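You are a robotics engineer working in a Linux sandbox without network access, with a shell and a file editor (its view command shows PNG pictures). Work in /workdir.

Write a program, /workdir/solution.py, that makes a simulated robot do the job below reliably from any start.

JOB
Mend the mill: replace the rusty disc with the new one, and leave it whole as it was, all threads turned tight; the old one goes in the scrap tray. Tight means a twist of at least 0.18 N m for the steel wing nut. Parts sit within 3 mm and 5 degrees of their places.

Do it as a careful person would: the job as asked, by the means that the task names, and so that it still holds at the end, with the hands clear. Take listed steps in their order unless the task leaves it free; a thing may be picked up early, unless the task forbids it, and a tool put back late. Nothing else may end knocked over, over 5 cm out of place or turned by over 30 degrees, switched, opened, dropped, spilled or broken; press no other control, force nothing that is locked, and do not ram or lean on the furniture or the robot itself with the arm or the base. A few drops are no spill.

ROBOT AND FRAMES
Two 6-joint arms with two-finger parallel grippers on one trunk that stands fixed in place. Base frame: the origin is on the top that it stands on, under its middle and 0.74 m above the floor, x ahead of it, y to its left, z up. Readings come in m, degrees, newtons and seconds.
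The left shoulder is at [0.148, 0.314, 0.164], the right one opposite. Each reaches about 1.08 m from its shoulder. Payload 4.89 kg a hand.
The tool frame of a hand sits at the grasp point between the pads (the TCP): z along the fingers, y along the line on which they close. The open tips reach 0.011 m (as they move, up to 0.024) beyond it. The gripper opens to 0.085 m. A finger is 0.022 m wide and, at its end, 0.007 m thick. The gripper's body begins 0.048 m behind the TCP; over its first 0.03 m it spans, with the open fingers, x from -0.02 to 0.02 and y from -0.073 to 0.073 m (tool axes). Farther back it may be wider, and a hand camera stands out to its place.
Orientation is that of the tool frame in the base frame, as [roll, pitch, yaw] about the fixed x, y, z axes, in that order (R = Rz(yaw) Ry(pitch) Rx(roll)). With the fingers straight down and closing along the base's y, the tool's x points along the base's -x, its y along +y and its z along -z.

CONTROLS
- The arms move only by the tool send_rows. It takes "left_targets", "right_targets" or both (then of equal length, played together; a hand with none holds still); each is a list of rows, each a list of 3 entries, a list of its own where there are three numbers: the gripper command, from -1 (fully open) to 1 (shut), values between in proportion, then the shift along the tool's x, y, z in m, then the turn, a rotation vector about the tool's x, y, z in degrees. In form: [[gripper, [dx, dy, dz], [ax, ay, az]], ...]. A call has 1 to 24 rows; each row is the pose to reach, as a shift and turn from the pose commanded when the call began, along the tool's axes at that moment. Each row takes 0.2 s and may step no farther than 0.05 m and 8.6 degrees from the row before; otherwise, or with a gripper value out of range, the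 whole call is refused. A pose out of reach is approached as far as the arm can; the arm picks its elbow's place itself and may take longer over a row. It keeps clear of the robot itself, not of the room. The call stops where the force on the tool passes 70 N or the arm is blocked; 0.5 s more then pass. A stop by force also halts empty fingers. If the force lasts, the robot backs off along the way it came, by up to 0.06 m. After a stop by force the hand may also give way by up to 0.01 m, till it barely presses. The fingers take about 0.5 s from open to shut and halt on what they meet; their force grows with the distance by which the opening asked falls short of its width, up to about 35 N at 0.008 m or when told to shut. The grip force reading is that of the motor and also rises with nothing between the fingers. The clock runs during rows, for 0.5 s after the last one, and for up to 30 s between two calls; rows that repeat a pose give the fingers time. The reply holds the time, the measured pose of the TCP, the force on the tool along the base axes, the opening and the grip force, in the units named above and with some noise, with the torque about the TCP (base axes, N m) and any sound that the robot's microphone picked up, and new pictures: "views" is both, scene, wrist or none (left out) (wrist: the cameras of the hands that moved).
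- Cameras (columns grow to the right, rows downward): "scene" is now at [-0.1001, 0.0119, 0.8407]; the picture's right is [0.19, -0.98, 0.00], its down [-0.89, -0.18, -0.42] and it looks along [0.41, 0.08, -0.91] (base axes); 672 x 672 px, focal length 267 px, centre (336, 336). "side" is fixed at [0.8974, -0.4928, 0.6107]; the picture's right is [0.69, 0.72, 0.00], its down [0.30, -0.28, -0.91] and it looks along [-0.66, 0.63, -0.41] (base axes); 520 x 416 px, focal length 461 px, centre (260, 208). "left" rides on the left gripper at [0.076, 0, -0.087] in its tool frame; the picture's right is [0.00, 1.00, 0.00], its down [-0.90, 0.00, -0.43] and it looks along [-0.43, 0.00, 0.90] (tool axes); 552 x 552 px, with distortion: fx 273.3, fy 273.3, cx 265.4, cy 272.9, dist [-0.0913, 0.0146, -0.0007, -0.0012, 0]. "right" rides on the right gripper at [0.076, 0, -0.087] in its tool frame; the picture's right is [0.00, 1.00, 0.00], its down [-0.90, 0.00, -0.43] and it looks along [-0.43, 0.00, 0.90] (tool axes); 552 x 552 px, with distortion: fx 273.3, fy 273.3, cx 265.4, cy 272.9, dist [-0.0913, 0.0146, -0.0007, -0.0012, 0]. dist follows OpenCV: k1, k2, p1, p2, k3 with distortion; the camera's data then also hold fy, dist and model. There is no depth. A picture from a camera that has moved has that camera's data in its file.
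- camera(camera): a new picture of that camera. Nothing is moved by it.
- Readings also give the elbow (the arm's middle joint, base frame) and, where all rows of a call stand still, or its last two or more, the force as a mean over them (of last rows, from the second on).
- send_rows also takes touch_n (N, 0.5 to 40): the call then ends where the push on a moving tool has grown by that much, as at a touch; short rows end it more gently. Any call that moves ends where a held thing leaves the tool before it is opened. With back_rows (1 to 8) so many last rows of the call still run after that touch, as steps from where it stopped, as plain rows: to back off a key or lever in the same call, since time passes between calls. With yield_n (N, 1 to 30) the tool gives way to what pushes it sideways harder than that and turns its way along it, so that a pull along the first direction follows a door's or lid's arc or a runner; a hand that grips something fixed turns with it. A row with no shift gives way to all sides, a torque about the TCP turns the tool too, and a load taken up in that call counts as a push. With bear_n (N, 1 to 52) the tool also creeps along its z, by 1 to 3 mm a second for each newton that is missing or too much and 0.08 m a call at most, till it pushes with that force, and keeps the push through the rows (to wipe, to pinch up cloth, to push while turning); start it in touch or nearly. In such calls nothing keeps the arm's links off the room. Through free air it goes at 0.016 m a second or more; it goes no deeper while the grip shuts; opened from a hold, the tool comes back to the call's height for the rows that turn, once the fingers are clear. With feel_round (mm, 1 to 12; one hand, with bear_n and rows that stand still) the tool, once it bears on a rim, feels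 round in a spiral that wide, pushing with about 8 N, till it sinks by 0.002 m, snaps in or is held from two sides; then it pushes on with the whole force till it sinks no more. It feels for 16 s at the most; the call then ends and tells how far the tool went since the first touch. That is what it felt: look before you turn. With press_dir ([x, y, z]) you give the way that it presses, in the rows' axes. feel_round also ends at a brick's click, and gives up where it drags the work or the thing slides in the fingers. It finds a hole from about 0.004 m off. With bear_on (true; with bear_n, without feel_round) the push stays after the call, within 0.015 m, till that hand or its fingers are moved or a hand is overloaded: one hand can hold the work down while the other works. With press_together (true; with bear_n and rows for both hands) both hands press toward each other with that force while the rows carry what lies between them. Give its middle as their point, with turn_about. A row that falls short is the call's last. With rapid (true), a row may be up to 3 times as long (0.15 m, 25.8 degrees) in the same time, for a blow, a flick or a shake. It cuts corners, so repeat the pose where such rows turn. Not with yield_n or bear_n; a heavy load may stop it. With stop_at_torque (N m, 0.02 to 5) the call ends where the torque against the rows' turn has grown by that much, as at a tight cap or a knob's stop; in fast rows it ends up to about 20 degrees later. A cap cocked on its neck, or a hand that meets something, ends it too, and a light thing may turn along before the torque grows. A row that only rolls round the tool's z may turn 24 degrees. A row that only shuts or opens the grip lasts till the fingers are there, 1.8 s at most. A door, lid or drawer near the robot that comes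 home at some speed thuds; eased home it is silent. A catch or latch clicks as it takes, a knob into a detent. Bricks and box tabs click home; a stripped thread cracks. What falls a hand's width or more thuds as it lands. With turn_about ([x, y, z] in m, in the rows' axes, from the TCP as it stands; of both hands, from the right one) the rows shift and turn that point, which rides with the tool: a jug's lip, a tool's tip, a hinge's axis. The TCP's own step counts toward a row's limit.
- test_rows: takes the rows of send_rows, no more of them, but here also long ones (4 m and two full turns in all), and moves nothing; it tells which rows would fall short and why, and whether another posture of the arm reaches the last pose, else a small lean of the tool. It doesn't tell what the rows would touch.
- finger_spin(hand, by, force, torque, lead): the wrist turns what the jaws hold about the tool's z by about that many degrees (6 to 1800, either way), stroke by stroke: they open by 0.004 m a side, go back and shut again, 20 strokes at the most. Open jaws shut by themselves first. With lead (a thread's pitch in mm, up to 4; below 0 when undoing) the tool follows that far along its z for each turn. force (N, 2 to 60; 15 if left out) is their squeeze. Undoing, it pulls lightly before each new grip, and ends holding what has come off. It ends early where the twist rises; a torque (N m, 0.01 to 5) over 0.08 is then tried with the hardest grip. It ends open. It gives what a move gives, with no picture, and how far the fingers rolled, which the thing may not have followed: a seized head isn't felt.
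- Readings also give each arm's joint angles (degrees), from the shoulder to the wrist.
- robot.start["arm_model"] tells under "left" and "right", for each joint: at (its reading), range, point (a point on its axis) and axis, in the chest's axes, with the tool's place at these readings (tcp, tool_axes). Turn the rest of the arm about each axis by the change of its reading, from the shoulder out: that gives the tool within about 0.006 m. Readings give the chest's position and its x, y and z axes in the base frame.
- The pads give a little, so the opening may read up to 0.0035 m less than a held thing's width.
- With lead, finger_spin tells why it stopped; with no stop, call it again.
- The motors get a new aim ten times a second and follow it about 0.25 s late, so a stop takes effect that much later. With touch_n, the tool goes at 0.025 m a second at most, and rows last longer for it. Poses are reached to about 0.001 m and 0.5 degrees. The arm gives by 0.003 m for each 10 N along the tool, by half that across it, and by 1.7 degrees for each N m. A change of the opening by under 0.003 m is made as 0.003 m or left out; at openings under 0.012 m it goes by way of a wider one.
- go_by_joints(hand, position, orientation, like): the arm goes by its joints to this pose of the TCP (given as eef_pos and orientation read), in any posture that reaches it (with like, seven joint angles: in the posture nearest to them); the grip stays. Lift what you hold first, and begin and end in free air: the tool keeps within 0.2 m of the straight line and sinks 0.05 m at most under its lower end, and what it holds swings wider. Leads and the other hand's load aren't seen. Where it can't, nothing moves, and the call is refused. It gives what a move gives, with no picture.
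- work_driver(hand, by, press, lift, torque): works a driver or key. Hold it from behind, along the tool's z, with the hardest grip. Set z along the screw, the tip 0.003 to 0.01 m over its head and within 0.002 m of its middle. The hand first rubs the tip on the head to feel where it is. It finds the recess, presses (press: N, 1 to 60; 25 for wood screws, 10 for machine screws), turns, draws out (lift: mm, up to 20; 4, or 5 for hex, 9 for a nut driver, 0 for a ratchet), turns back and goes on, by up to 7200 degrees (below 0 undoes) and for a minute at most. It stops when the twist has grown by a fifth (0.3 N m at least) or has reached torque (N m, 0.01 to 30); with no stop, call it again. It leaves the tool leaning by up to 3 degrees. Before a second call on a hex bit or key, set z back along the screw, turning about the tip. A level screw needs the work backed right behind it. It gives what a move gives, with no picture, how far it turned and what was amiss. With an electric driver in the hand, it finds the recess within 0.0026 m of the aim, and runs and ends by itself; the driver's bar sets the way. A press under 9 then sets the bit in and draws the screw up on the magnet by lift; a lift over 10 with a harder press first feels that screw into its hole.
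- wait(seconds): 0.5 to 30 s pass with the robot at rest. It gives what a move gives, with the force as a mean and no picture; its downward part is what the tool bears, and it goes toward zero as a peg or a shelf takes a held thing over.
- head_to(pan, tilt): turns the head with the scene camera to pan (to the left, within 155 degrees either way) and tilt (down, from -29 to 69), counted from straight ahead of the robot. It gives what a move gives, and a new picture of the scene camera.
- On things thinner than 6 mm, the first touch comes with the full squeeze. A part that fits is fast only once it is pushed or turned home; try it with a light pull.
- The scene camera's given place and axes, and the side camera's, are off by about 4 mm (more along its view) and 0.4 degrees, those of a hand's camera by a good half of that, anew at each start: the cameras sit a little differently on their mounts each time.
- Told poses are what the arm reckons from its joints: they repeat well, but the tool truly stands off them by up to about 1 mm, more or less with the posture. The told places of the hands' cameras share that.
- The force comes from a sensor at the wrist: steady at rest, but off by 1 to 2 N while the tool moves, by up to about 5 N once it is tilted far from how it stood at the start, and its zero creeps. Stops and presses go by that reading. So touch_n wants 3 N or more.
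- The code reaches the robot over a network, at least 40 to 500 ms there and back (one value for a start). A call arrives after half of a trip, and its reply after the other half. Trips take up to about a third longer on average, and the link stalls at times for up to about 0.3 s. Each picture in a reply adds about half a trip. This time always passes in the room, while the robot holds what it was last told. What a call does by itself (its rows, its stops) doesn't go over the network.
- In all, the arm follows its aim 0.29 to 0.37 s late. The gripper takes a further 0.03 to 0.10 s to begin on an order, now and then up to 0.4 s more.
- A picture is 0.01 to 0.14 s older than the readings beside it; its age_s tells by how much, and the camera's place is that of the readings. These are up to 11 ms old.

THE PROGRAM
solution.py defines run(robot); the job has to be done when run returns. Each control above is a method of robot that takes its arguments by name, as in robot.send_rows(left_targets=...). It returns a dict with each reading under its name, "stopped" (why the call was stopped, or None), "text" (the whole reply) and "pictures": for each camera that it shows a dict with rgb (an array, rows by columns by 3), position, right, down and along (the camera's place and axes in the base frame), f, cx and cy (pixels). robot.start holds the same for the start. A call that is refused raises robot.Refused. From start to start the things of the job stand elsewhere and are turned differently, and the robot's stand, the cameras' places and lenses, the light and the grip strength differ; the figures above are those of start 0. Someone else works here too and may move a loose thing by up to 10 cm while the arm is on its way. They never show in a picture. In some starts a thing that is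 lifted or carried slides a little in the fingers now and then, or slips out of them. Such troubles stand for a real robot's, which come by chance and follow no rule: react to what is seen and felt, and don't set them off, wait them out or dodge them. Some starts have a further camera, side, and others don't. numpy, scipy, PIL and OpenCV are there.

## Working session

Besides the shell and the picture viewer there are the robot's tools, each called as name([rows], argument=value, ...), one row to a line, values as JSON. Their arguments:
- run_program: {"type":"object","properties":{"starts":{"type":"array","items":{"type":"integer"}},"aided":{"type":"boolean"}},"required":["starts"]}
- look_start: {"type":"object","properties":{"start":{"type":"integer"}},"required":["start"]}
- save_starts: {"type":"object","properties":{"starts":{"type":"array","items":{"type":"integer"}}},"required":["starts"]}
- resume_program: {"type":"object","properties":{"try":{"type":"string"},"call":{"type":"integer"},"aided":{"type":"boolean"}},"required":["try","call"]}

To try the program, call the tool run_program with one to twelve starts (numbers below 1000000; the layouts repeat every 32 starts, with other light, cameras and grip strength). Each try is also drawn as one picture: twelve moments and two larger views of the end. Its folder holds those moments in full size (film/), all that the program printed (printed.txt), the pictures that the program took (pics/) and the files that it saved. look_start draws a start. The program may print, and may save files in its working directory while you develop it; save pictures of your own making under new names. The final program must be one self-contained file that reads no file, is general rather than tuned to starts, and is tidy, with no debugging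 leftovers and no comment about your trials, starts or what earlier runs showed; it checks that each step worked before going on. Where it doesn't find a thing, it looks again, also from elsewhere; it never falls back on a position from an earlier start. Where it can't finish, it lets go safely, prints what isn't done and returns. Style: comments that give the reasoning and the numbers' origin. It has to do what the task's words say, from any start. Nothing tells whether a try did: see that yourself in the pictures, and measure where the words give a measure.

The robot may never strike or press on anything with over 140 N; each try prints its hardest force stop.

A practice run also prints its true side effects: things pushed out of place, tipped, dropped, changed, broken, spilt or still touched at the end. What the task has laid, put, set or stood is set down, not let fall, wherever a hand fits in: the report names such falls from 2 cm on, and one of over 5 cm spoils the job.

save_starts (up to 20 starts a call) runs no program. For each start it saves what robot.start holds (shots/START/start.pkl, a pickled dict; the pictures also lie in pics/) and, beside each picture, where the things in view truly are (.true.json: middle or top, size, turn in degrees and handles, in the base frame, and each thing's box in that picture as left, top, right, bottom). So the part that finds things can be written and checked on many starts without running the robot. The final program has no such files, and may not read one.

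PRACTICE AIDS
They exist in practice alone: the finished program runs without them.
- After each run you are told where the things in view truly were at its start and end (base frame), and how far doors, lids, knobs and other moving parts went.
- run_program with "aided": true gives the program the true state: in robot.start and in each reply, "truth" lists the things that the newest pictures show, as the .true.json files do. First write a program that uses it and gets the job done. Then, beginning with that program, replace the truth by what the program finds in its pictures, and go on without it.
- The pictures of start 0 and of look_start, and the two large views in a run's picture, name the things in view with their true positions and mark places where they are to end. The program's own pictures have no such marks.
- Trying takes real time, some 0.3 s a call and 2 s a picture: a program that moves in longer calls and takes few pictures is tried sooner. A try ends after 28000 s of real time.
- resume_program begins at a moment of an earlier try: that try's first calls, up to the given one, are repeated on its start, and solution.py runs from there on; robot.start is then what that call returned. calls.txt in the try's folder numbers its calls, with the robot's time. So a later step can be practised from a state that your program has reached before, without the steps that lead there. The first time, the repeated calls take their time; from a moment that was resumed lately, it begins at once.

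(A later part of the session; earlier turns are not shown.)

```bash
cd /workdir && sed -n 1,330p src/7_job.py
```

```text
# ---------------------------------------------------------------- handling parts

LIFT = 0.01                   # a part is raised this far before it is drawn away
PAD_CORNERS = [(x, 0, tip_reach(0.035)) for x in (-0.011, 0.011)]


def backed(tool, by=0.04):
    return tool @ shift(z=-by)


def raised(tool, by):
    return shift(z=by) @ tool


def pinch_way(tool):
    return [backed(tool), tool, backed(raised(tool, LIFT), 0.02)]


class Handler:
    """Takes parts, sets them down, and gets them back when they have slipped or been moved."""

    def __init__(self, robot):
        self.link = Link(robot)
        self.eyes = Eyes(self.link)
        self.holds = {}                                # part -> its side hold, in which it goes on and off the mill
        self.held = None                               # name, kind and hold of what was pinched last
        self.helper = None                             # the other hand, while it helps out
        self.nooks = []                                # places from which a part had to be shoved

    @property
    def hand(self):
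        return self.helper or self.eyes.hand

    def reach(self, tool, opening, name, by=0.04):
        """Bring the fingers to something, along their length."""
        hand = self.hand
        hand.travel(backed(tool, by), opening)
        if hand.line(tool, 0.01, touch_n=8):
            hand.line(backed(tool, by))
            raise Trouble(f"the fingers met something on their way to the {name}")

    def clasp(self, name, gauge):
        """Shut the fingers on something that thick (None: any), and let the arm follow it sideways."""
        hand, opening = self.hand, self.hand.opening
        try:
            hand.grip(0)
            if hand.width < 2.5 * MM or (gauge and abs(hand.width - gauge) > 0.002 + gauge / 10):
                raise Trouble(f"the fingers missed the {name}")
        except Trouble:
            self.let_go(opening)
            raise
        hand.line(hand.aim @ shift(y=(inverse(hand.aim) @ hand.pose)[1, 3]))

    def let_go(self, opening):
        self.held = self.hand.load = None
        self.hand.grip(opening)
        self.hand.line(backed(self.hand.aim))

    def take(self, name, kind, frame, hold, opening, gauge, sink=0):
        self.reach(frame @ hold, opening, name)
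        if sink:
            self.hand.move(-sink * Z)
        self.clasp(name, gauge)
        self.held, self.hand.load = (name, kind, hold), kind.load(hold)

    def pick_up(self, name, *how):
        self.take(name, *how)
        self.link.forget(name)
        self.hand.move(LIFT * Z, 0.005)

    def place(self, name):
        return (self.link.frame(name) if name in self.link.shapes else self.hand.pose)[:3, 3]

    def spots(self, name, insets, berth):
        """Frames on the bare bench, x towards its front edge, each with the room round it.

        The one where the part is now has had its chance.
        """
        points = carry(self.eyes.bench, block(np.negative(insets), np.arange(-0.5, 0.505, 0.01), [0]))
        return [(pose(point, self.eyes.bench[:3, :3]), gap)
                for point, gap in zip(points, self.link.elbow_room(points, [name]))
                if gap > berth and not self.eyes.in_tray(point) and norm(point - self.place(name)) > 0.018]

    def edge_goals(self, name, kind):
        """Pairs of frame and cost where a part can stand to be taken in its side hold.

        In that hold the camera is below the bench's top, so it has to hang beyond the edge, which
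        allows 90 mm at most. Spots are filled from the robot's middle outwards.
        """
        frames = [spot @ turn(Z, yaw) for spot, _ in self.spots(name, (0.09, 0.075, 0.06), kind.radius + 0.015)
                  for yaw in (0, -15, 15, -30, 30)]
        gaps = self.hand.gaps([self.side_way(name, frame) for frame in frames], kind.opening, [name])
        goals = [(frame, 0.03 * abs(frame[1, 3]) + 0.1 * (inverse(self.eyes.bench) @ frame)[0, 3] - min(gap, 0.012))
                 for frame, gap in zip(frames, gaps) if gap > 0.003]
        goals.sort(key=lambda goal: goal[1])
        return goals[:60] + goals[60::7]

    def open_goals(self, name, kind, attitude=np.eye(4)):
        """The same for spots with room all round, where a part is turned any way about the upright."""
        attitude = inverse(kind.ground(attitude)) @ attitude
        spots = [(spot, 0.03 * norm(spot[:3, 3] - self.place(name)) + 0.02 * abs(spot[1, 3]) - 0.2 * min(gap, 0.12))
                 for spot, gap in self.spots(name, (0.08, 0.14, 0.2, 0.26, 0.32), kind.radius + 0.03)[::4]]
        return [(spot @ turn(Z, yaw) @ attitude, cost)
                for spot, cost in sorted(spots, key=lambda spot: spot[1])[:30] for yaw in range(0, 360, 30)]

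    def handy(self, name, goals, pinch):
        """Those of some goals where the working hand could take the part by several of some pinches."""
        hand, holds = self.eyes.hand, [hold for hold, _ in sorted(pinch.holds, key=lambda entry: entry[1])[:12]]
        gaps = hand.gaps([pinch_way(goal @ hold) for goal, _ in goals for hold in holds], pinch.opening, [name])
        counts = (gaps.reshape(len(goals), len(holds)) > 0).sum(1)
        return [(goal, cost - 0.001 * count) for (goal, cost), count in zip(goals, counts) if count > 1]

    def side_way(self, name, frame):
        tool = frame @ self.holds[name]
        return [backed(tool), tool, raised(tool, 0.03)]

    def landing(self, name, kind, hold, opening, goals, tips=(0, 10, 20, 30)):
        """The best of some goals for a part held so: its frame, the tool's pose and the opening.

        Where the hand can't get low enough, the part is set on its edge and settles by itself. A
        pad's corner may be the first to touch, if by no more than 3 mm.
        """
        tools = {tip: kind.tipped(hold, tip) @ hold for tip in tips}
        drops = {tip: max(-carry(tool, PAD_CORNERS)[:, 2].min(), 0) for tip, tool in tools.items()}

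        def way(frame, tip, _):
            tool = raised(frame @ tools[tip], drops[tip] + 0.002)
            return [raised(tool, 0.033), tool, backed(tool)]
        options = [(frame, tip, cost) for frame, cost in goals for tip in tips if drops[tip] < 0.003]
        frame, tip, _ = self.hand.best(options, way, lambda frame, tip, cost: cost + 0.0006 * tip + 3 * drops[tip],
                                       f"set down the {name}", width=opening, without=[name], low=True)
        return frame, raised(frame @ tools[tip], drops[tip]), opening

    def first_landing(self, name, kind, hold, opening, goals):
        """A landing at one of some goals, or else on the open bench: standing, or as the hand has it now."""
        with suppress(NoRoom):
            return self.landing(name, kind, hold, opening, goals)
        with suppress(NoRoom):
            return self.landing(name, kind, hold, opening, self.open_goals(name, kind))
        return self.landing(name, kind, hold, opening, self.open_goals(name, kind, self.hand.pose @ inverse(hold)), [0])

    def set_down(self, frame, tool, opening):
        """Carry what is held to a landing and lower it until it is felt to stand."""
        hand, (name, kind, _) = self.hand, self.held
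        hand.travel(raised(tool, 0.035))
        felt = (hand.line(raised(tool, 0.006), 3 * MM, touch_n=5)
                or hand.line(raised(tool, -0.02), 0.8 * MM, touch_n=3.5))
        if not felt or hand.pose[2, 3] > tool[2, 3] + 0.02:
            hand.line(raised(tool, 0.035))
            raise Trouble(f"the {name} wasn't felt to stand")
        kind.record(self.link, name, frame)
        self.let_go(opening)

    def transfer(self, name, kind, goals):
        """Move a part from where it rests to one of some goals, or at least a step nearer to that.

        Round the working arm's own foot only the other arm has room, so that one helps there.
        """
        frame, worker = self.link.frame(name), self.hand
        carries = [] if kind is NUT and on_edge(frame) else [partial(self.carry_off, goals=goals)]
        for move in (*carries, self.shove):
            if move(name, kind):
                return
            self.eyes.park(worker, worker.arm.shoulder - frame[:3, 3])
            self.helper = worker.other
            moved = move(name, kind)
            self.free_hand()
            if moved:
                return
        raise NoRoom(f"there is no room to get at the {name}")

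    def carry_off(self, name, kind, goals):
        """Carry a part to one of some goals; False if no pinch has room.

        If none serves for those goals, it is stood up on the open bench, or shifted there as it lies.
        """
        hand, frame = self.hand, self.link.frame(name)
        exact, rough = pinches(kind, frame)

        def plans():
            yield exact, [(goal @ spin, cost) for goal, cost in goals for spin in kind.turns]
            yield exact, self.open_goals(name, kind)
            shifted = self.open_goals(name, kind, frame)
            yield rough, self.handy(name, shifted, exact), [0]
            yield rough, shifted, [0]
        for pinch, *where in plans():
            for hold, _ in hand.choices(pinch.holds, lambda hold, _: pinch_way(frame @ hold), lambda _, cost: cost,
                                        pinch.opening, [name], low=True):
                try:
                    landing = self.landing(name, kind, hold, pinch.opening, *where)
                except NoRoom:
                    continue
                self.pick_up(name, kind, frame, hold, pinch.opening, pinch.gauge, pinch.sink)
                hand.line(backed(hand.aim, 0.02))
                self.set_down(*landing)
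                return True
        return False

    def shove(self, name, kind):
        """Push a part towards the open bench with shut fingers; False if they have no room.

        A nut that stands on edge is pushed over.
        """
        hand, frame = self.hand, self.link.frame(name)
        place = kind.ground(frame)[:3, 3]
        self.nooks.append(place)

        def room(push):
            places = place + np.outer((0.3, 0.6, 1), push)
            free = np.minimum(self.link.elbow_room(places, [name], (0.02, 0.11)), -self.link.over_bench(places))
            return np.minimum(free, 0.12).mean()

        def way(start, end, *_):
            return [backed(start, 0.03), start, end, backed(end, 0.03)]
        tools = [(turn(Z, heading) @ low_hold(tilt) @ turn(Z, flip), 5e-5 * tilt)
                 for heading, tilt, flip in product(range(0, 360, 20), (0, 25, 45, 62, 75), (0, 180))]
        options = []
        for heading, length in product(range(0, 360, 30), (0.018, 0.045)):
            ahead, left = turn(Z, heading)[:3, :2].T
            push, rear = length * ahead, ((carry(frame, kind.shape.ends) - place) @ ahead).min()
            gain = room(push)
            if (gain < min(room(0 * Z), 0.06) or norm(place + push - self.nooks[-4:]).min() < 0.012
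                    or (kind is NUT and on_edge(frame) and abs(ahead @ frame[:3, 1]) < 0.8)):
                continue
            # The fingers, some 16 mm thick, start behind the part and push at its middle or a little aside of it.
            for back, aside in product((0.011, 0.023), (0, -0.007, 0.007)):
                start, end = (pose(place + aside * left + along * ahead)
                              for along in (-kind.radius - back, length + rear - 0.008))
                options += [(start @ tool, end @ tool, push, cost + abs(aside) - 0.6 * gain) for tool, cost in tools]
        gaps = hand.gaps([way(*option)[:2] for option in options], 0)      # up to there, the part is in the way too
        for start, end, push, _ in hand.choices([option for option, gap in zip(options, gaps) if gap > 0], way,
                                                lambda *option: option[-1], 0, [name], low=True):
            hand.grip(0)
            self.reach(start, 0, name, 0.03)
            kind.record(self.link, name, pose(push) @ frame)
            hand.line(end, 3 * MM, touch_n=10)
            hand.line(backed(hand.aim, 0.03))
            return True
        return False

    def ready(self, name, kind):
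        """See to it that a part stands where its side hold can take it; gives its frame for that."""
        for _ in range(6):
            frame = self.eyes.find(name, kind)
            for frame, in self.hand.choices([(frame @ spin,) for spin in kind.turns if upright(frame)],
                                            lambda frame: self.side_way(name, frame), lambda frame: 0,
                                            kind.opening, [name], least=0.002):
                return frame
            self.transfer(name, kind, self.edge_goals(name, kind))
        raise Trouble(f"the {name} can't be stood ready")

    def free_hand(self):
        """Set down what is still held, or note where it slipped; a helper stands aside again."""
        if self.held is not None:
            name, kind, hold = self.held
            if self.hand.load is not None:
                self.link.forget(name)
                opening = max(kind.opening, self.hand.width + 0.012)
                self.set_down(*self.first_landing(name, kind, hold, opening, self.edge_goals(name, kind)))
            elif name not in self.link.shapes:
                kind.record(self.link, name, pose((self.hand.pose @ inverse(hold))[:3, 3] * (1, 1, 0)))
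            self.held = None
        if self.helper is not None:
            self.eyes.park(self.helper)
            self.helper = None


# ---------------------------------------------------------------- the job
# The camera post stands right before the mill, so no hand can face a nut squarely. A hand
# from above turns it like a pawl instead: one open finger pushes the upper wing over, the other
# pushes it down and round, half a turn for each loop. The points (mm from the stud: the second
# finger's inner face across, the tips up) come from a plane contact model and leave 3 mm of
# play all round; the third number is how far from upright the wing has been pushed by then.
PAWL_WIDTH, WING_HEIGHT = 0.034, 0.0215                # the pads' middle is so far out that they clear the hub
STROKES = ([(-10.5, -14, -25), (-15, 0, -25), (-18, 5, -25), (-21, 9, -25), (-25, 10, -20),
            (-33, 12, 15), (-42, 10, 48), (-48, 7, 68), (-50, 8, 70)],
           [(-46, 11, 70), (-28, 13.5, 70), (-10, 14.5, 70), (-7, 11, 70), (-11, 2, 92),
            (-10.5, -10, 140), (-9, -17, 155)])
FIRST_FREE = (3, 2)           # the point of each stroke that can be reached straight from above
# Open fingers give too much for the last degrees, so shut ones do those: from the side or from
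# above, as the wings stand. Their pushing edge goes round the stud at 12.5 mm. Each entry gives the
# wing's angle that suits best, where that edge is from the fingers' middle, and its points.
POKES = ((10, -6.5, [(17.5, 5, -45), (10, 10.5, -25), (0, 12.5, 9), (-6.3, 10.8, 39), (-10.8, 6.3, 69),
                     (-11.7, 4.3, 79)]),
         (85, 6.5, [(-7.5, 19, 30), (-10, 6, 75), (-11.5, 0, 96), (-10.8, -6.3, 129), (-8, -10, 150)]))
TIGHT = 0.30                  # N m: well over the 0.18 asked, as the reading is good to 0.05
NUTS = {"first nut": 1, "second nut": -1}              # and the side of the shaft that each is on


def finely(rows, angles):
    """The TCP's places along some rows, 0.3 mm apart, and an angle for each."""
    places = np.array(rows)[:, :3, 3]
    lengths = np.r_[0, np.cumsum(norm(np.diff(places, axis=0)))]
    marks = np.arange(0, lengths[-1], 0.3 * MM)
    table = np.column_stack([np.interp(marks, lengths, values) for values in (*places.T, angles)])
    return table[:, :3], table[:, 3]


class Job(Handler):
    def __init__(self, robot):
        super().__init__(robot)
        self.seats = {}                                # part -> its frame on the mill in the side hold
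        self.slide = 0.0                               # how far the yoke is out
        self.last_sleeve = 0

    def on_mill(self, side, out, lean=0):
        return self.eyes.mill @ shift(0, side * STUD, out) @ turn(Z, lean)

    @property
    def outward(self):
        return self.eyes.mill[:3, 2]

    def lean_of(self, name):
        return twist(inverse(self.eyes.mill) @ self.seats[name])[2]

    # ---- getting ready

    def prepare(self):
        """Find the loose things, and make sure before a nut is touched that all parts can be handled."""
        for name, side in NUTS.items():
            NUT.record(self.link, name, self.on_mill(side, 0))
        self.eyes.find("tray", TRAY)
        self.eyes.find("new disc", DISC)
        for name, side in NUTS.items():
            options = product((75, 79, 83), range(-45, 46, 5), (0.017, 0.012, 0.007))
            self.choose_hold(name, NUT, side, THREAD, options, [name])
        self.link.things["open yoke"] = yoke_solids(self.eyes.mill, YOKE_OUT)
        try:
            options = product(range(66, 79, 2), range(-24, 25, 4), (0.013, 0.009))
            self.choose_hold("new disc", DISC, 0, DISC_HOME, options, ["rusty disc", "yoke", *NUTS])
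```

```bash
cd /workdir && sed -n 330,650p src/7_job.py
```

```text
            self.choose_hold("new disc", DISC, 0, DISC_HOME, options, ["rusty disc", "yoke", *NUTS])
        finally:
            self.link.forget("open yoke")
        self.holds["rusty disc"], self.seats["rusty disc"] = self.holds["new disc"], self.seats["new disc"]

    def way_off(self, kind, tool):
        """From a part's seat to where it is off its stud or shaft, and from there into the open."""
        off = pose(self.outward * (DISC_OUT if kind is DISC else NUT_OFF - THREAD)) @ tool
        return off, raised(off, 0.06) if kind is DISC else backed(off)

    def choose_hold(self, name, kind, side, out, options, without):
        """Of some tilts, leans and depths, choose the side hold for a part: deep and steep if can be."""
        def way(tilt, lean, depth):
            tool = self.on_mill(side, out, lean) @ side_hold(tilt, kind.pad_height, depth)
            off, clear = self.way_off(kind, tool)
            return [backed(tool), tool, off, (off + clear) / 2, clear, off]
        tilt, lean, depth = self.hand.best(
            list(options), way, lambda tilt, lean, depth: 1e-4 * abs(lean) + 3e-4 * tilt - 0.4 * depth,
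            f"handle the {name}", width=[kind.opening] * 2 + [kind.gauge] * 4, without=without)
        self.holds[name], self.seats[name] = side_hold(tilt, kind.pad_height, depth), self.on_mill(side, out, lean)

    # ---- off the mill and on again

    def take_off(self, name, kind, landing, out=0):
        """Draw a part off its stud or shaft, where it sits so far out from its seat, and set it down."""
        hand, hold = self.hand, self.holds[name]
        self.take(name, kind, pose(out * self.outward) @ self.seats[name], hold, kind.opening, kind.gauge)
        # The fingers have centred on it, which tells its seat better than the pictures did.
        self.seats[name] = pose(-out * self.outward) @ hand.aim @ inverse(hold)
        start, (off, clear) = hand.aim, self.way_off(kind, self.seats[name] @ hold)
        if hand.line(off, 3 * MM, touch_n=14) or hand.line(clear, 5 * MM, touch_n=10):
            if norm(hand.aim[:3, 3] - start[:3, 3]) < norm(off[:3, 3] - start[:3, 3]) - 2 * MM:
                self.let_go(kind.opening)
            raise Trouble(f"the {name} doesn't come free")
        self.link.forget(name)
        self.set_down(*landing)

    def put_on(self, name, kind, sag=0):
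        """Fetch a part and push it onto its stud or shaft, as far as its seat."""
        hand, hold = self.hand, self.holds[name]
        self.pick_up(name, kind, self.ready(name, kind), hold, kind.opening, kind.gauge)
        hand.move((0.03 - LIFT) * Z)
        home = raised(self.seats[name] @ hold, sag)
        off, clear = self.way_off(kind, home)

        def short():
            return (hand.pose[:3, 3] - home[:3, 3]) @ self.outward > 0.0035
        hand.travel(clear)
        try:
            if hand.line(off, 5 * MM, touch_n=6):
                raise Trouble(f"the {name} met something on its way in")
            kind.record(self.link, name, self.seats[name])
            hand.line(pose(-0.004 * self.outward) @ home, 1.5 * MM, touch_n=6)
            if short():
                hand.send([hand.aim] * 3, bear_n=8, feel_round=4, press_dir=(-self.outward @ hand.aim[:3, :3]).tolist())
            if short():
                raise Trouble(f"the {name} doesn't go on")
            self.let_go(kind.opening)
        finally:
            if hand.load is not None:                  # whatever went wrong, it leaves the way it came
                hand.move(self.outward * max((off[:3, 3] - hand.aim[:3, 3]) @ self.outward, 0), 3 * MM)
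                hand.line(clear)

    # ---- the nuts

    def pawl(self, side, way, lean, out, points):
        """Tool poses for points of the strokes; way is 1 to undo, and the nut is so far out."""
        tool = side_hold(90, WING_HEIGHT, tip_reach(0) - tip_reach(PAWL_WIDTH))
        return [self.on_mill(side, place, lean) @ shift(up * MM, -way * (across * MM + PAWL_WIDTH / 2), 0) @ tool
                for (across, up, _), place in zip(points, np.broadcast_to(out, len(points)))]

    def enter_pawl(self, name, way, out, wings):
        """Lower the fingers beside wings that stand at that angle.

        Gives the lean about the stud that keeps the loop best clear, and the stroke that is next.
        """
        side = NUTS[name]

        def poses(lean):
            loop = [p for place in (0, THREAD) for p in self.pawl(side, way, lean, place, STROKES[0] + STROKES[1])]
            return loop + [backed(loop[-1], 0.06)]
        lean, = self.hand.best([(lean,) for lean in range(-30, 31, 5)], poses, lambda lean: 1e-4 * abs(lean),
                               f"turn the {name}", width=PAWL_WIDTH, without=[name])
        stroke = int((way * (wings - lean) + 30) % 180 > 100)
        self.reach(self.pawl(side, way, lean, out, STROKES[stroke])[FIRST_FREE[stroke]], PAWL_WIDTH, name, 0.03)
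        return lean, stroke

    def unscrew(self, name, out, wings):
        """Turn a nut off its thread and leave its wings standing as the side hold needs them."""
        hand, side = self.hand, NUTS[name]
        lean, stroke = self.enter_pawl(name, 1, out, wings)
        points = STROKES[stroke][FIRST_FREE[stroke]:] + STROKES[1 - stroke]
        if hand.send(self.pawl(side, 1, lean, out, points), touch_n=35):
            hand.line(backed(hand.aim))
            raise Trouble(f"the {name} doesn't turn")
        loop = STROKES[stroke] + STROKES[1 - stroke]
        places = np.arange(min(out, THREAD - 0.001) + 0.0005, THREAD + 0.0001, 0.0005)
        rows = [p for place in places for p in self.pawl(side, 1, lean, place, loop)]
        # The last loop leaves the wings just short of the pinch, which so turns the nut on, not back.
        angles = [angle + 180 * (stroke and index >= len(STROKES[1])) for index, (_, _, angle) in enumerate(loop)]
        end = angles[0] + (self.lean_of(name) - lean - 10 - angles[0]) % 180
        points = [point for point, angle in zip(loop, angles) if angle <= end]
        points.append([np.interp(end, angles, values) for values in zip(*loop)])
        hand.send(rows + self.pawl(side, 1, lean, THREAD, points))
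        hand.line(backed(hand.aim))

    def remove_nut(self, name):
        """Take a nut off, if it is on its stud, and stand it on the bench."""
        seen = self.eyes.on_axis(name, NUT, self.on_mill(NUTS[name], 0), 0.013)
        if seen is not None:
            landing = self.first_landing(name, NUT, self.holds[name], NUT.opening, self.edge_goals(name, NUT))
            self.unscrew(name, max(seen[0] - 0.002, 0), seen[1])       # spare turns do no harm
            self.take_off(name, NUT, landing, max(seen[0] - THREAD, 0))

    def undo_nut(self, name):
        self.remove_nut(name)
        self.ready(name, NUT)

    def run_down(self, name, wings, done):
        """Turn a nut on, with so many strokes done, until it is felt to seat.

        Gives the wings' angle and the strokes done by then. 24 run it down its thread. Each also
        draws it inwards, in case it hangs short of the thread's beginning.
        """
        hand, side = self.hand, NUTS[name]
        lean, stroke = self.enter_pawl(name, -1, max(THREAD * (1 - done / 24), 0), wings)
        points = np.array(STROKES[stroke][FIRST_FREE[stroke]:])
        for count in range(done, 44):
            outs = THREAD * (1 - count / 24) - 0.0025 * (points[:, 2] - points[0, 2]) / 90
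            rows = self.pawl(side, -1, lean, np.maximum(outs, 0), points)
            if hand.send(rows, touch_n=10):
                way, angles = finely(rows, points[:, 2])
                wings = lean - angles[np.argmin(norm(way - hand.pose[:3, 3]))] + 5     # the finger has given a little
                hand.line(backed(pose(hand.pose[:3, 3], hand.aim[:3, :3])))
                return wings, count + 1
            stroke = 1 - stroke
            points = np.array(STROKES[stroke])
        hand.line(backed(hand.aim))
        raise Trouble(f"the {name} doesn't catch its thread")

    def press_wing(self, nut, edge, way, rest):
        """Creep on along a way until the nut is tight; False if the way ends first.

        The twist is the force at the wrist times its lever, which is taken to end at the fingers'
        pushing edge (given in the tool frame), the least that it can be. The arm gives by some
        millimetres meanwhile, so it is steered back onto the way.
        """
        hand, torque = self.hand, 0.0
        for _ in range(40):
            at = int(np.argmin(norm(way - hand.pose[:3, 3])))
            if at >= len(way) - 4:
                return False
            step = (unit(way[at + 4] - way[at]) * np.interp(torque, (0, TIGHT), (2.5 * MM, 0.8 * MM))
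                    + 0.8 * (way[at] - hand.pose[:3, 3]))
            force = (hand.force(pose(step) @ hand.aim) - rest) @ nut[:3, :3]
            torque = np.cross(carry(inverse(nut) @ hand.pose, edge), force)[2]
            if torque > TIGHT or norm(force) > 50:
                break
        return torque > TIGHT

    def poke(self, name, wings):
        """Push on a wing that stands at about that angle. Gives its new angle, or None once the nut is tight."""
        hand, side = self.hand, NUTS[name]

        def poses(lean, _, edge, points):
            nut, tool = self.on_mill(side, 0, lean), side_hold(90, WING_HEIGHT, 0)
            return [nut @ shift(up * MM, (across - edge) * MM, 0) @ tool for across, up, _ in points]

        def amiss(lean, best, *_):
            return abs((lean - wings - best + 90) % 180 - 90)
        hand.grip(0)
        lean, _, edge, points = how = hand.best(
            [(lean, *poke) for lean in range(-40, 41, 5) for poke in POKES if amiss(lean, *poke) < 45],
            lambda *how: [backed(poses(*how)[0], 0.03), *poses(*how)[:4], poses(*how)[-1]],
            lambda *how: 5e-6 * amiss(*how) ** 2 + 1e-4 * abs(how[0]),
            f"tighten the {name}", width=0, without=[name, "studs"])
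        rows = poses(*how)
        self.reach(rows[0], 0, name, 0.03)
        rest, (way, angles) = hand.force(hand.aim), finely(rows, [angle for _, _, angle in points])
        tight = (hand.send(rows[1:], touch_n=5)
                 and self.press_wing(self.on_mill(side, 0), (0, -edge * MM, tip_reach(0)), way, rest))
        at = int(np.argmin(norm(way - hand.pose[:3, 3])))
        hand.line(pose(way[max(at - 6, 0)], hand.aim[:3, :3]))
        hand.line(backed(hand.aim))
        return None if tight else lean - angles[at]

    def tighten(self, name):
        wings, strokes = self.lean_of(name), 0
        for _ in range(4):
            wings, strokes = self.run_down(name, wings, strokes)
            wings = self.poke(name, wings)
            if wings is None and strokes > 18:
                return NUT.record(self.link, name, self.on_mill(NUTS[name], 0))
            if wings is None:
                break
        raise Trouble(f"the {name} jams on its way down")

    def fit_nut(self, name):
        self.remove_nut(name)                          # a try that failed may have left it half on
        # It was pinched while it hung askew on the stud's tip, too low by its play.
        self.put_on(name, NUT, sag=0.0015)
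        self.tighten(name)
        seen = self.eyes.on_axis(name, NUT, self.on_mill(NUTS[name], 0), 0.013)
        if seen is not None and seen[0] > 0.0025:
            raise Trouble(f"the {name} is tight, but not down on the yoke")

    # ---- the yoke and the discs

    def slide_yoke(self, goal):
        """Slide the yoke along its studs by a sleeve, between the bar and the disc."""
        hand = self.hand

        def tool(side, tilt, lean, slide):
            return self.on_mill(side, slide, lean) @ side_hold(tilt, -0.024, 0.011)

        def poses(*grasp):
            first, last = tool(*grasp, self.slide), tool(*grasp, goal)
            return [backed(first), first, last, backed(last)]
        # Pushed off its middle it may wedge like a drawer; then the other sleeve is tried.
        grasp = hand.best(list(product((-1, 1), (75, 85), (-15, 0, 15))), poses,
                          lambda side, tilt, lean: 2e-4 * abs(lean) - 1e-4 * tilt + 0.01 * (side == self.last_sleeve),
                          "slide the yoke", width=0.03, without=["yoke", "studs"])
        self.reach(tool(*grasp, self.slide), 0.03, "yoke")
        self.clasp("yoke", 0.0155)
        start = hand.pose[:3, 3]
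        stopped = hand.move(self.outward * ((goal or -0.008) - self.slide), 3 * MM, touch_n=16)
        self.slide += (hand.pose[:3, 3] - start) @ self.outward
        there = abs(self.slide - goal) < 0.0025 if goal else stopped and self.slide < 0.003
        self.slide, self.last_sleeve = (goal, 0) if there else (max(self.slide, 0), grasp[0])
        self.link.record("yoke", YOKE, self.on_mill(0, self.slide), yoke_solids(self.eyes.mill, self.slide))
        self.let_go(0.03)
        if not there:
            raise Trouble("the yoke sticks on its studs")

    def remove_disc(self, name, goals):
        """Draw a disc off the shaft and set it down, at one of some goals if can be. False if it isn't on."""
        seen = self.eyes.on_axis(name, DISC, self.on_mill(0, DISC_HOME), 0.03)
        if seen is not None:
            landing = self.first_landing(name, DISC, self.holds[name], DISC.opening, goals())
            self.take_off(name, DISC, landing, seen[0] if seen[0] > 0.0025 else 0)
            self.seats["new disc"] = self.seats[name]
        return seen is not None

    def scrap_disc(self):
        def tray():
            return [(self.eyes.find("tray", TRAY) @ shift(z=TRAY_FLOOR), 0)]
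        laid = self.remove_disc("rusty disc",
                                lambda: [(goal @ spin, cost) for goal, cost in tray() for spin in DISC.turns])
        for _ in range(5):
            goals = tray()
            # One that has only fallen in is lifted and laid in properly.
            if self.eyes.in_tray(carry(self.eyes.find("rusty disc", DISC), DISC.shape.middle)) and laid:
                return
            self.transfer("rusty disc", DISC, goals)
            laid = True
        raise Trouble("the rusty disc doesn't get into the tray")

    def fit_disc(self):
        self.remove_disc("new disc", lambda: self.edge_goals("new disc", DISC))
        self.put_on("new disc", DISC)

    # ---- all of it

    def steps(self):
        return [("find the mill", self.eyes.survey),
                ("find the new disc and the tray", self.prepare),
                ("stand the new disc ready", lambda: self.ready("new disc", DISC)),
                *((f"take off the {name}", partial(self.undo_nut, name)) for name in NUTS),
                ("draw the yoke back", partial(self.slide_yoke, YOKE_OUT)),
                ("lay the rusty disc in the tray", self.scrap_disc),
                ("put the new disc on the shaft", self.fit_disc),
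                ("push the yoke home", partial(self.slide_yoke, 0)),
                *((f"screw the {name} on tight", partial(self.fit_nut, name)) for name in reversed(NUTS))]

    def persist(self, step):
        """Tells whether a step got done within a few tries. Each begins by looking how things stand.

        A slip is no fault of the way that was chosen, so it counts for little.
        """
        failures = 0
        while failures < 9:
            self.link.doubt = 0.003 * min(int(failures), 5)
            try:
                self.free_hand()
                step()
                return True
            except Trouble as trouble:
                print(f"Trouble: {trouble}.")
                failures += 0.25 if isinstance(trouble, Slip) else 1
        return False

    def stand_clear(self):
        """Leave the hand empty and above everything."""
        hand = self.hand
        if hand is None:
            return
        with suppress(Trouble):
            self.free_hand()
        with suppress(Trouble):
            if hand.load is not None:                  # no landing was found: lower it onto what is below
                hand.move(-hand.pose[2, 3] * Z, 0.004, touch_n=5)
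                self.let_go(hand.width + 0.012)
            self.eyes.look(carry(self.eyes.mill, (0, 0, 0)), 0.35)


def run(robot):
    job = Job(robot)
    steps = job.steps()
    while steps and job.persist(steps[0][1]):
        del steps[0]
    job.stand_clear()
    print("Not done: " + "; ".join(what for what, _ in steps) + "." if steps else "The mill is mended.")
```

```bash
cd /workdir && cat src/6_eyes.py
```

```text
# ---------------------------------------------------------------- looking
# Only the hands' cameras are used: the others may be blocked, and can't come near enough.

CELL = 0.005                  # the bench is mapped in squares of this size
TALL = 0.28                   # the leaflet is the tallest thing on it, with 0.265


def disk(size):
    return cv2.getStructuringElement(cv2.MORPH_ELLIPSE, (2 * round(size / CELL / 2) + 1,) * 2)


class Eyes:
    def __init__(self, link):
        self.link = link
        self.hand = self.mill = self.bench = None
        self.views = []                                # those of the survey

    def shoot(self, hand):
        picture = self.link.call("camera", camera=hand.name)["pictures"][hand.name]
        robot = np.vstack([post_balls(), *(h.arm.balls(h.joints, h.width) for h in self.link.hands.values())])
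        return View(hand, picture, robot, self.link.shapes)

    def glance(self, hand, point):
        """Look towards a point from high up, in a room not known yet: the shoulder doesn't turn."""
        now = hand.joints
        postures = np.array(list(product([now[0]], [np.clip(now[1], -8, 4)], range(45, 96, 10), range(0, 181, 15),
                                         range(30, 151, 15), range(-165, 166, 15))), float)
        cameras = hand.arm.tools(postures) @ CAMERA
        place, sight = cameras[:, :3, 3], (cameras @ turn(X, 11))[:, :3, 2]
        cost = (2 * norm(unit(point - place) - sight) + 2 * abs(place[:, 2] - 0.62)
                + norm((place - point)[:, :2]) + 0.2 * norm((postures - now) * SWEEP))
        room = hand.room()
        for goal in postures[np.argsort(cost)[:300]]:
            if (room(between(now, goal, 0.03)) > min(0.03, room(now)[0] - 0.003)).all():
                with suppress(NoRoom):
                    hand.travel(hand.arm.tools(goal)[0])
                    break
        self.views.append(self.shoot(hand))

    def look(self, point, distance, others=(), without=()):
        """A view of a point, with a clear line of sight and unlike some other views.

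        The point is put 10 degrees above the picture's middle, as the fingers fill the bottom.
        """
        hand = self.hand
        cameras = np.array([pose(point) @ turn(Z, side) @ turn(Y, 180 + slant) @ turn(Z, roll)
                            for slant, side in [(0, 0), *product((20, 38, 55), range(0, 360, 45))]
                            for roll in range(0, 360, 30)]) @ shift(z=-distance) @ turn(X, -10)
        cameras = cameras[(cameras @ inverse(CAMERA))[:, 2, 3] > 0.08]     # above parts not found yet
        tools, parts = cameras @ inverse(CAMERA), np.linspace(0.15, 1, 18)
        sights = point + (cameras[:, None, :3, 3] - point) * parts[:, None]
        solids = post_solids() + hand.other.solids + self.link.solids(without=("room", *without))
        clear = (np.min([solid(sights) for solid in solids], 0) / (parts * distance)).min(1)
        # The costs are in metres of room given up: for a narrow line of sight, a slant, and a long way there.
        cost = (0.1 * np.maximum(0.2 - clear, 0) + 0.006 * (1 + cameras[:, 2, 2])
                + 0.004 * np.nan_to_num(norm((hand.arm.solve(tools) - hand.joints) * SWEEP))
                + 0.002 * self.link.random.random(len(tools)))
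        for view in others:
            cost += 0.01 * np.maximum(1 - norm(twist(inverse(view.told) @ cameras)) / 120, 0)
            cost += 0.01 * np.maximum(1 - norm(cameras[:, :3, 2] - view.told[:3, 2]) / 0.6, 0)
        tool, _ = hand.best(list(zip(tools, cost)), lambda tool, _: [tool], lambda _, cost: cost, "look",
                            width=max(hand.width, hand.opening), enough=0.03, least=0.012)
        hand.travel(tool)
        return self.shoot(hand)

    def look_round(self, point, distance, count, without=()):
        """So many views of a point, or fewer where the hand can't get to them."""
        views = []
        for _ in range(count):
            with suppress(NoRoom):
                views.append(self.look(point, distance, views, without))
        return views

    # ---- the first survey

    def from_shoulders(self, points):
        return np.min([norm((points - hand.arm.shoulder)[..., :2]) for hand in self.link.hands.values()], 0)

    def survey(self):
        """Find the mill and map its bench; choose the working hand and park the other one."""
        link = self.link
        # Until it has been seen, all that is low counts as taken, but for the shoulders' own room.
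        link.things["clutter"] = [lambda points: np.maximum(points[..., 2] - 0.3, 0.32 - self.from_shoulders(points))]
        for ahead, aside in ((0.12, 0.08), (0.25, 0.25), (0.1, -0.2), (0.45, 0)):
            for hand in link.hands.values():
                self.glance(hand, np.array([ahead, np.sign(hand.arm.shoulder[1]) * aside, 0]))
            quality, mill = self.spot_mill()
            if quality > SURE:
                break
        else:
            raise Trouble("the mill wasn't found")
        self.set_mill(mill, aimed(carry(mill, (-SHAFT_HEIGHT, 0, MILL_INSET)), Z, mill[:3, 2]))

        # The arm on the emptier half of the bench does the work.
        crowd = self.map_bench()
        side = 1 if crowd[:, :crowd.shape[1] // 2].sum() > crowd[:, crowd.shape[1] // 2:].sum() else -1
        self.hand = max(link.hands.values(), key=lambda hand: side * hand.arm.shoulder @ self.bench[:3, 1])
        link.things["room"] = bench_solids(self.bench, side)
        self.park(self.hand.other)

        self.views.append(self.look(carry(self.bench, (-0.15, side * 0.17, 0)), 0.45))
        close = self.look_round(carry(mill, (0, 0, -0.03)), 0.22, 4, without=("mill", "yoke", "rusty disc"))
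        if len(close) < 3:
            raise NoRoom("the mill can't be seen from near")
        self.views += close
        mill = self.measure_mill(close)
        self.set_mill(mill, aimed(carry(mill, (-SHAFT_HEIGHT, 0, MILL_INSET)), Z, mill[:3, 2]))
        moves = np.arange(-0.06, 0.06, MM)[:, None] * mill[:3, 2]
        self.bench = pose(moves[match(self.views[-5:], BENCH, self.bench, moves=moves).argmax()]) @ self.bench
        link.things["room"] = bench_solids(self.bench, side)
        link.over_bench = box(self.bench, (-BENCH_DEPTH, -BENCH_HALF, -1), (0, BENCH_HALF, 2))
        self.map_bench()

    def spot_mill(self):
        """Match and pose of the mill in far views: first its hopper's rim, then the way it faces."""
        tiles = block(np.arange(-0.4, 0.7, 0.08), np.arange(-0.6, 0.61, 0.08), [SHAFT_HEIGHT + HOPPER_TOP * MM])
        tiles = [pose(tile) for tile in tiles if self.from_shoulders(tile) > 0.15]
        whole = list(self.link.shapes)
        return max((best_fit(self.views, WHOLE_MILL, [mill_pose(*rim[:2, 3], heading) @ shift(z=HOPPER_BACK * MM)
                                                      for heading in range(0, 360, 4)], 0.008, 0.002, whole)
                    for _, rim in search(self.views, HOPPER_RIM, tiles, 0.04, 0.004)[:3]), key=lambda entry: entry[0])

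    def measure_mill(self, views):
        """The mill's pose to a millimetre, and with it the way the camera really sits on the hand.

        A camera that is 5 mm off lets outlines catch on the wrong edges, hence the several starts.
        """
        hand, own, tries = views[0].hand, list(self.link.shapes), []
        for offset in (0 * Z, *np.eye(3), *-np.eye(3)):
            mill, hand.mount_error = self.mill, pose(0.005 * offset)
            for reaches in ((12, 10, 8, 6, 4, 3), (8, 6, 4, 3, 2), (4, 3, 2, 2, 2)):
                turned = [mill @ turn(X, yaw) for yaw in range(-8, 9, 2)]
                _, mill = search(views, WHOLE_MILL, turned, 0.016, 0.002, own)[0]
                mill = fit(views, WHOLE_MILL, mill, own, WITH_MOUNT, reaches)
            tries.append((match(views, WHOLE_MILL, mill, own)[0], mill, hand.mount_error))
            if tries[-1][0] > 0.56:
                break
        quality, mill, hand.mount_error = max(tries, key=lambda entry: entry[0])
        if quality < 0.4:
            raise Trouble("the mill wasn't made out from near")
        return mill

    def set_mill(self, mill, bench):
        self.mill, self.bench = mill, bench
        self.link.record("mill", BARE_MILL, mill, mill_solids(mill))
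        self.link.record("yoke", YOKE, mill, yoke_solids(mill, 0))
        self.link.things["studs"] = stud_solids(mill)
        DISC.record(self.link, "rusty disc", mill @ shift(z=DISC_HOME))

    def cells(self):
        xs, ys = np.arange(CELL / 2 - BENCH_DEPTH, 0, CELL), np.arange(CELL / 2 - BENCH_HALF, BENCH_HALF, CELL)
        return carry(self.bench, block(xs, ys, [0])).reshape(len(xs), len(ys), 3)

    def map_bench(self):
        """Take what is wider than a loose part and wasn't seen to be bare for a tall obstacle.

        Bench and tray have far more red than blue, even in shadow; paper and steel have under
        half of that. Returns where something other than the yellow bench was seen.
        """
        cells = self.cells()
        seen, low, bare = np.zeros((3, *cells.shape[:2]), bool)
        for view in self.views:
            shown = view.shows(cells.reshape(-1, 3), margin=0.008).reshape(seen.shape)
            if shown.mean() > 0.05:
                logs = sample(view.logs, view.project(cells))
                tints = logs[..., :2] - logs[..., 2:]
                warm = tints > (0.62, 0.45) * np.percentile(tints[shown], 70, axis=0)
                seen, low, bare = seen | shown, low | shown & warm[..., 0], bare | shown & warm[..., 1]
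        # What mill, post and shoulders hide is their own room.
        under_mill = capsule(*carry(self.mill, [(-SHAFT_HEIGHT, 0, z) for z in (-0.3, 0.03)]), 0.1)
        unknown = (under_mill(cells) > 0) & (norm(cells) > 0.12) & (self.from_shoulders(cells) > 0.3)
        taken = ~low & (seen | unknown) & (self.from_shoulders(cells) > 0.16)
        # Closing fills in where the bench shows through the open ends of the leaflet's tent.
        taken = cv2.morphologyEx(np.uint8(taken), cv2.MORPH_OPEN, disk(0.11), borderValue=0)
        taken = cv2.morphologyEx(taken, cv2.MORPH_CLOSE, disk(0.12))
        apart = np.float32(ndimage.distance_transform_edt(1 - taken) * CELL - 0.025 if taken.any() else taken + 1)
        back, corner = inverse(self.bench), np.array([-BENCH_HALF, -BENCH_DEPTH])

        def clutter(points):
            flat = carry(back, points)[..., 1::-1] - corner
            inside = np.clip(flat, 0, (2 * BENCH_HALF, BENCH_DEPTH))
            return outside(sample(apart, inside / CELL) + norm(flat - inside), points[..., 2] - TALL)
        self.link.things["clutter"] = [clutter]
        return seen & ~bare

    def park(self, hand, towards=None):
        """Stand an arm upright, its shoulder's housing turned that way or else to the front edge."""
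        towards = self.bench[:3, 0] if towards is None else unit(towards)
        postures = [([swing, lean, 30, 120, 125, 90],) for swing in range(-90, 166, 15) for lean in (0, -15)]
        posture, = hand.best(postures, hand.arm.tools,
                             lambda joints: 1e-5 * abs(joints[1]) - 0.01 * hand.arm.chain(joints)[1][0] @ towards,
                             f"park the {hand.name} arm", width=hand.width)
        hand.travel(hand.arm.tools(posture)[0])

    # ---- loose things

    def in_tray(self, point):
        return ("tray" in self.link.shapes
                and (abs(carry(inverse(self.link.frame("tray")), point)[:2]) < TRAY_SIZE / 2).all())

    def floor(self, kind, point):
        """The height at which a thing rests there: on the bench, in the tray or, for a nut, on a disc."""
        discs = [frame for shape, frame in self.link.shapes.values()
                 if kind is NUT and shape is DISC.shape and upright(frame) and norm((frame[:3, 3] - point)[:2]) < 0.036]
        return discs[0][2, 3] + DISC_THICK if discs else TRAY_FLOOR * (kind is not TRAY and self.in_tray(point))

    def credit(self, views, name, kind, frame):
        """The proof of a thing, less what speaks against it.

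        Bolts, prints and the tray's corners can look like a nut, but round a real one over nine
        tenths of the ground are plain, and it is clearly greyer than that ground.
        """
        middle = carry(frame, kind.shape.middle)
        if kind is not TRAY and self.link.elbow_room(middle, [name, "clutter"], [middle[2]]) < 0:
            return 0
        if kind is not NUT and red(views, frame) == (name == "new disc"):
            return 0
        plain, greyer = setting(views, kind.shape, frame, [name])
        ground = 0.4 * (plain - 0.93) + 0.7 * min(greyer - 0.3, 0) if kind is NUT else 0.8 * (plain - 0.85)
        return proof(views, kind.shape, frame, [name]) + ground

    def resting(self, views, name, kind, point, reach):
        """Credit and frame of a thing that rests within reach of a point, or leans on another there."""
        ground = pose((*point[:2], self.floor(kind, point)))
        _, frame = best_fit(views, kind.shape, [ground @ rest for rest in kind.rests], reach, reach / 12, [name])
        credit = self.credit(views, name, kind, frame)
        if len(views) > 1 and credit < kind.proven:
            frame = fit(views, kind.shape, frame, [name], LEANING, (8, 6, 4, 3, 2, 2))
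            credit = self.credit(views, name, kind, frame) - 0.05       # with more freedom, more fits by chance
        return credit, frame

    def spot(self, view, name, kind):
        """The best guess at a thing in one view: tried where the bench shows edges that nothing known explains."""
        cells, size = self.cells()[1:-1, 1:-1] + 0.01 * Z, round(2 * kind.radius / CELL)
        shown = view.shows(cells.reshape(-1, 3), [name], margin=0.004).reshape(cells.shape[:2])
        edges = cv2.blur(np.float32(view.grain[..., 0] > 0.7), (3, 3))
        busy = sample(edges, view.project(cells)) * shown * (self.link.things["clutter"][0](cells) > -0.015)
        busy = ndimage.gaussian_filter(busy, size / 3, mode="constant")
        peaks = (busy == ndimage.maximum_filter(busy, size)) & (busy > 0.02)
        guesses = [self.resting([view], name, kind, point, 0.008 + kind.radius / 2)
                   for point in cells[peaks][np.argsort(-busy[peaks])[:8]]]
        return max(guesses, key=lambda entry: entry[0], default=(0, None))

    def tour(self, near):
        """Views of the bench, at first round a point and then farther afield, each place twice."""
        places = carry(self.bench, block((-0.13, -0.38), (-0.32, -0.11, 0.11, 0.32), [0]))
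        places = places[np.argsort(norm(places - near))]
        seen = [[] for _ in range(len(places) + 1)]
        for index in (0, 0, 0, *range(1, len(seen)), 0, *range(1, len(seen))):
            with suppress(NoRoom):
                seen[index].append(self.look([near, *places][index], 0.38 if index else 0.3, seen[index]))
                yield seen[index][-1]

    def find(self, name, kind):
        """Find a loose thing on the bench, put it on record and give its frame.

        It is looked for where it is on record, or else in the survey's views, and then on a tour.
        """
        distance, near, views = 0.18 + kind.radius, carry(self.mill, (-SHAFT_HEIGHT, 0, 0)), self.views
        if name in self.link.shapes:
            frame = self.link.frame(name)
            near = carry(frame, kind.shape.middle) * (1, 1, 0)
            views = self.look_round(near, distance, 1, [name])
            seen = fit(views, kind.shape, frame, [name]) if views else frame
            # A part that hasn't moved is known better from where the fingers left it.
            if (views and not mounted(frame) and self.credit(views, name, kind, seen) > kind.proven
                    and norm(seen[:3, 3] - frame[:3, 3]) < 2 * MM
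                    and (kind is DISC or norm(twist(inverse(frame) @ seen)) < 8)):
                return frame
        for view in chain(views, self.tour(near)):
            quality, frame = self.spot(view, name, kind)
            if quality > 0.1:
                point = carry(frame, kind.shape.middle)
                close = self.look_round(point, distance, 2, [name])
                quality, frame = self.resting(close or [view], name, kind, point, 0.008 + kind.radius / 4)
                if quality > kind.proven:
                    kind.record(self.link, name, frame)
                    return frame
        raise Trouble(f"the {name} can't be found")

    def on_axis(self, name, kind, home, farthest):
        """How far out from home a part sits on its stud or shaft, and by what angle it is turned.

        None if it isn't on record there, or isn't seen there.
        """
        if name not in self.link.shapes or not mounted(self.link.frame(name)):
            return None
        outs, angles, views = np.arange(-2 * MM, farthest, MM / 2), range(0, kind.period, 10), []
        for count in range(1, 5):
            views.append(self.look(carry(home, kind.shape.middle), 0.16 + kind.radius, views, [name]))
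            scores = np.array([match(views, kind.shape, home @ turn(Z, angle), [name], outs[:, None] * home[:3, 2])
                               for angle in angles])
            if count > 1 and scores.max() > SURE:
                angle, out = np.unravel_index(scores.argmax(), scores.shape)
                return max(outs[out], 0), angles[angle]
        return None


def mounted(frame):
    """Whether a part's frame is up on the mill rather than on the bench."""
    return frame[2, 3] > SHAFT_HEIGHT / 2


def red(views, frame):
    """Whether a disc, or the tray's floor, is red rather than grey or yellow like the bench."""
    points = carry(frame, np.array(ring(28, 9, 0, 16) + ring(10, 42, 0, 16))[:, :3] * MM)
    logs = np.vstack([sample(view.logs, view.project(points)) for view in views])
    return np.median(logs[:, 0] - logs[:, 1]) > 0.36        # rust gives about 0.5, steel 0.1
```

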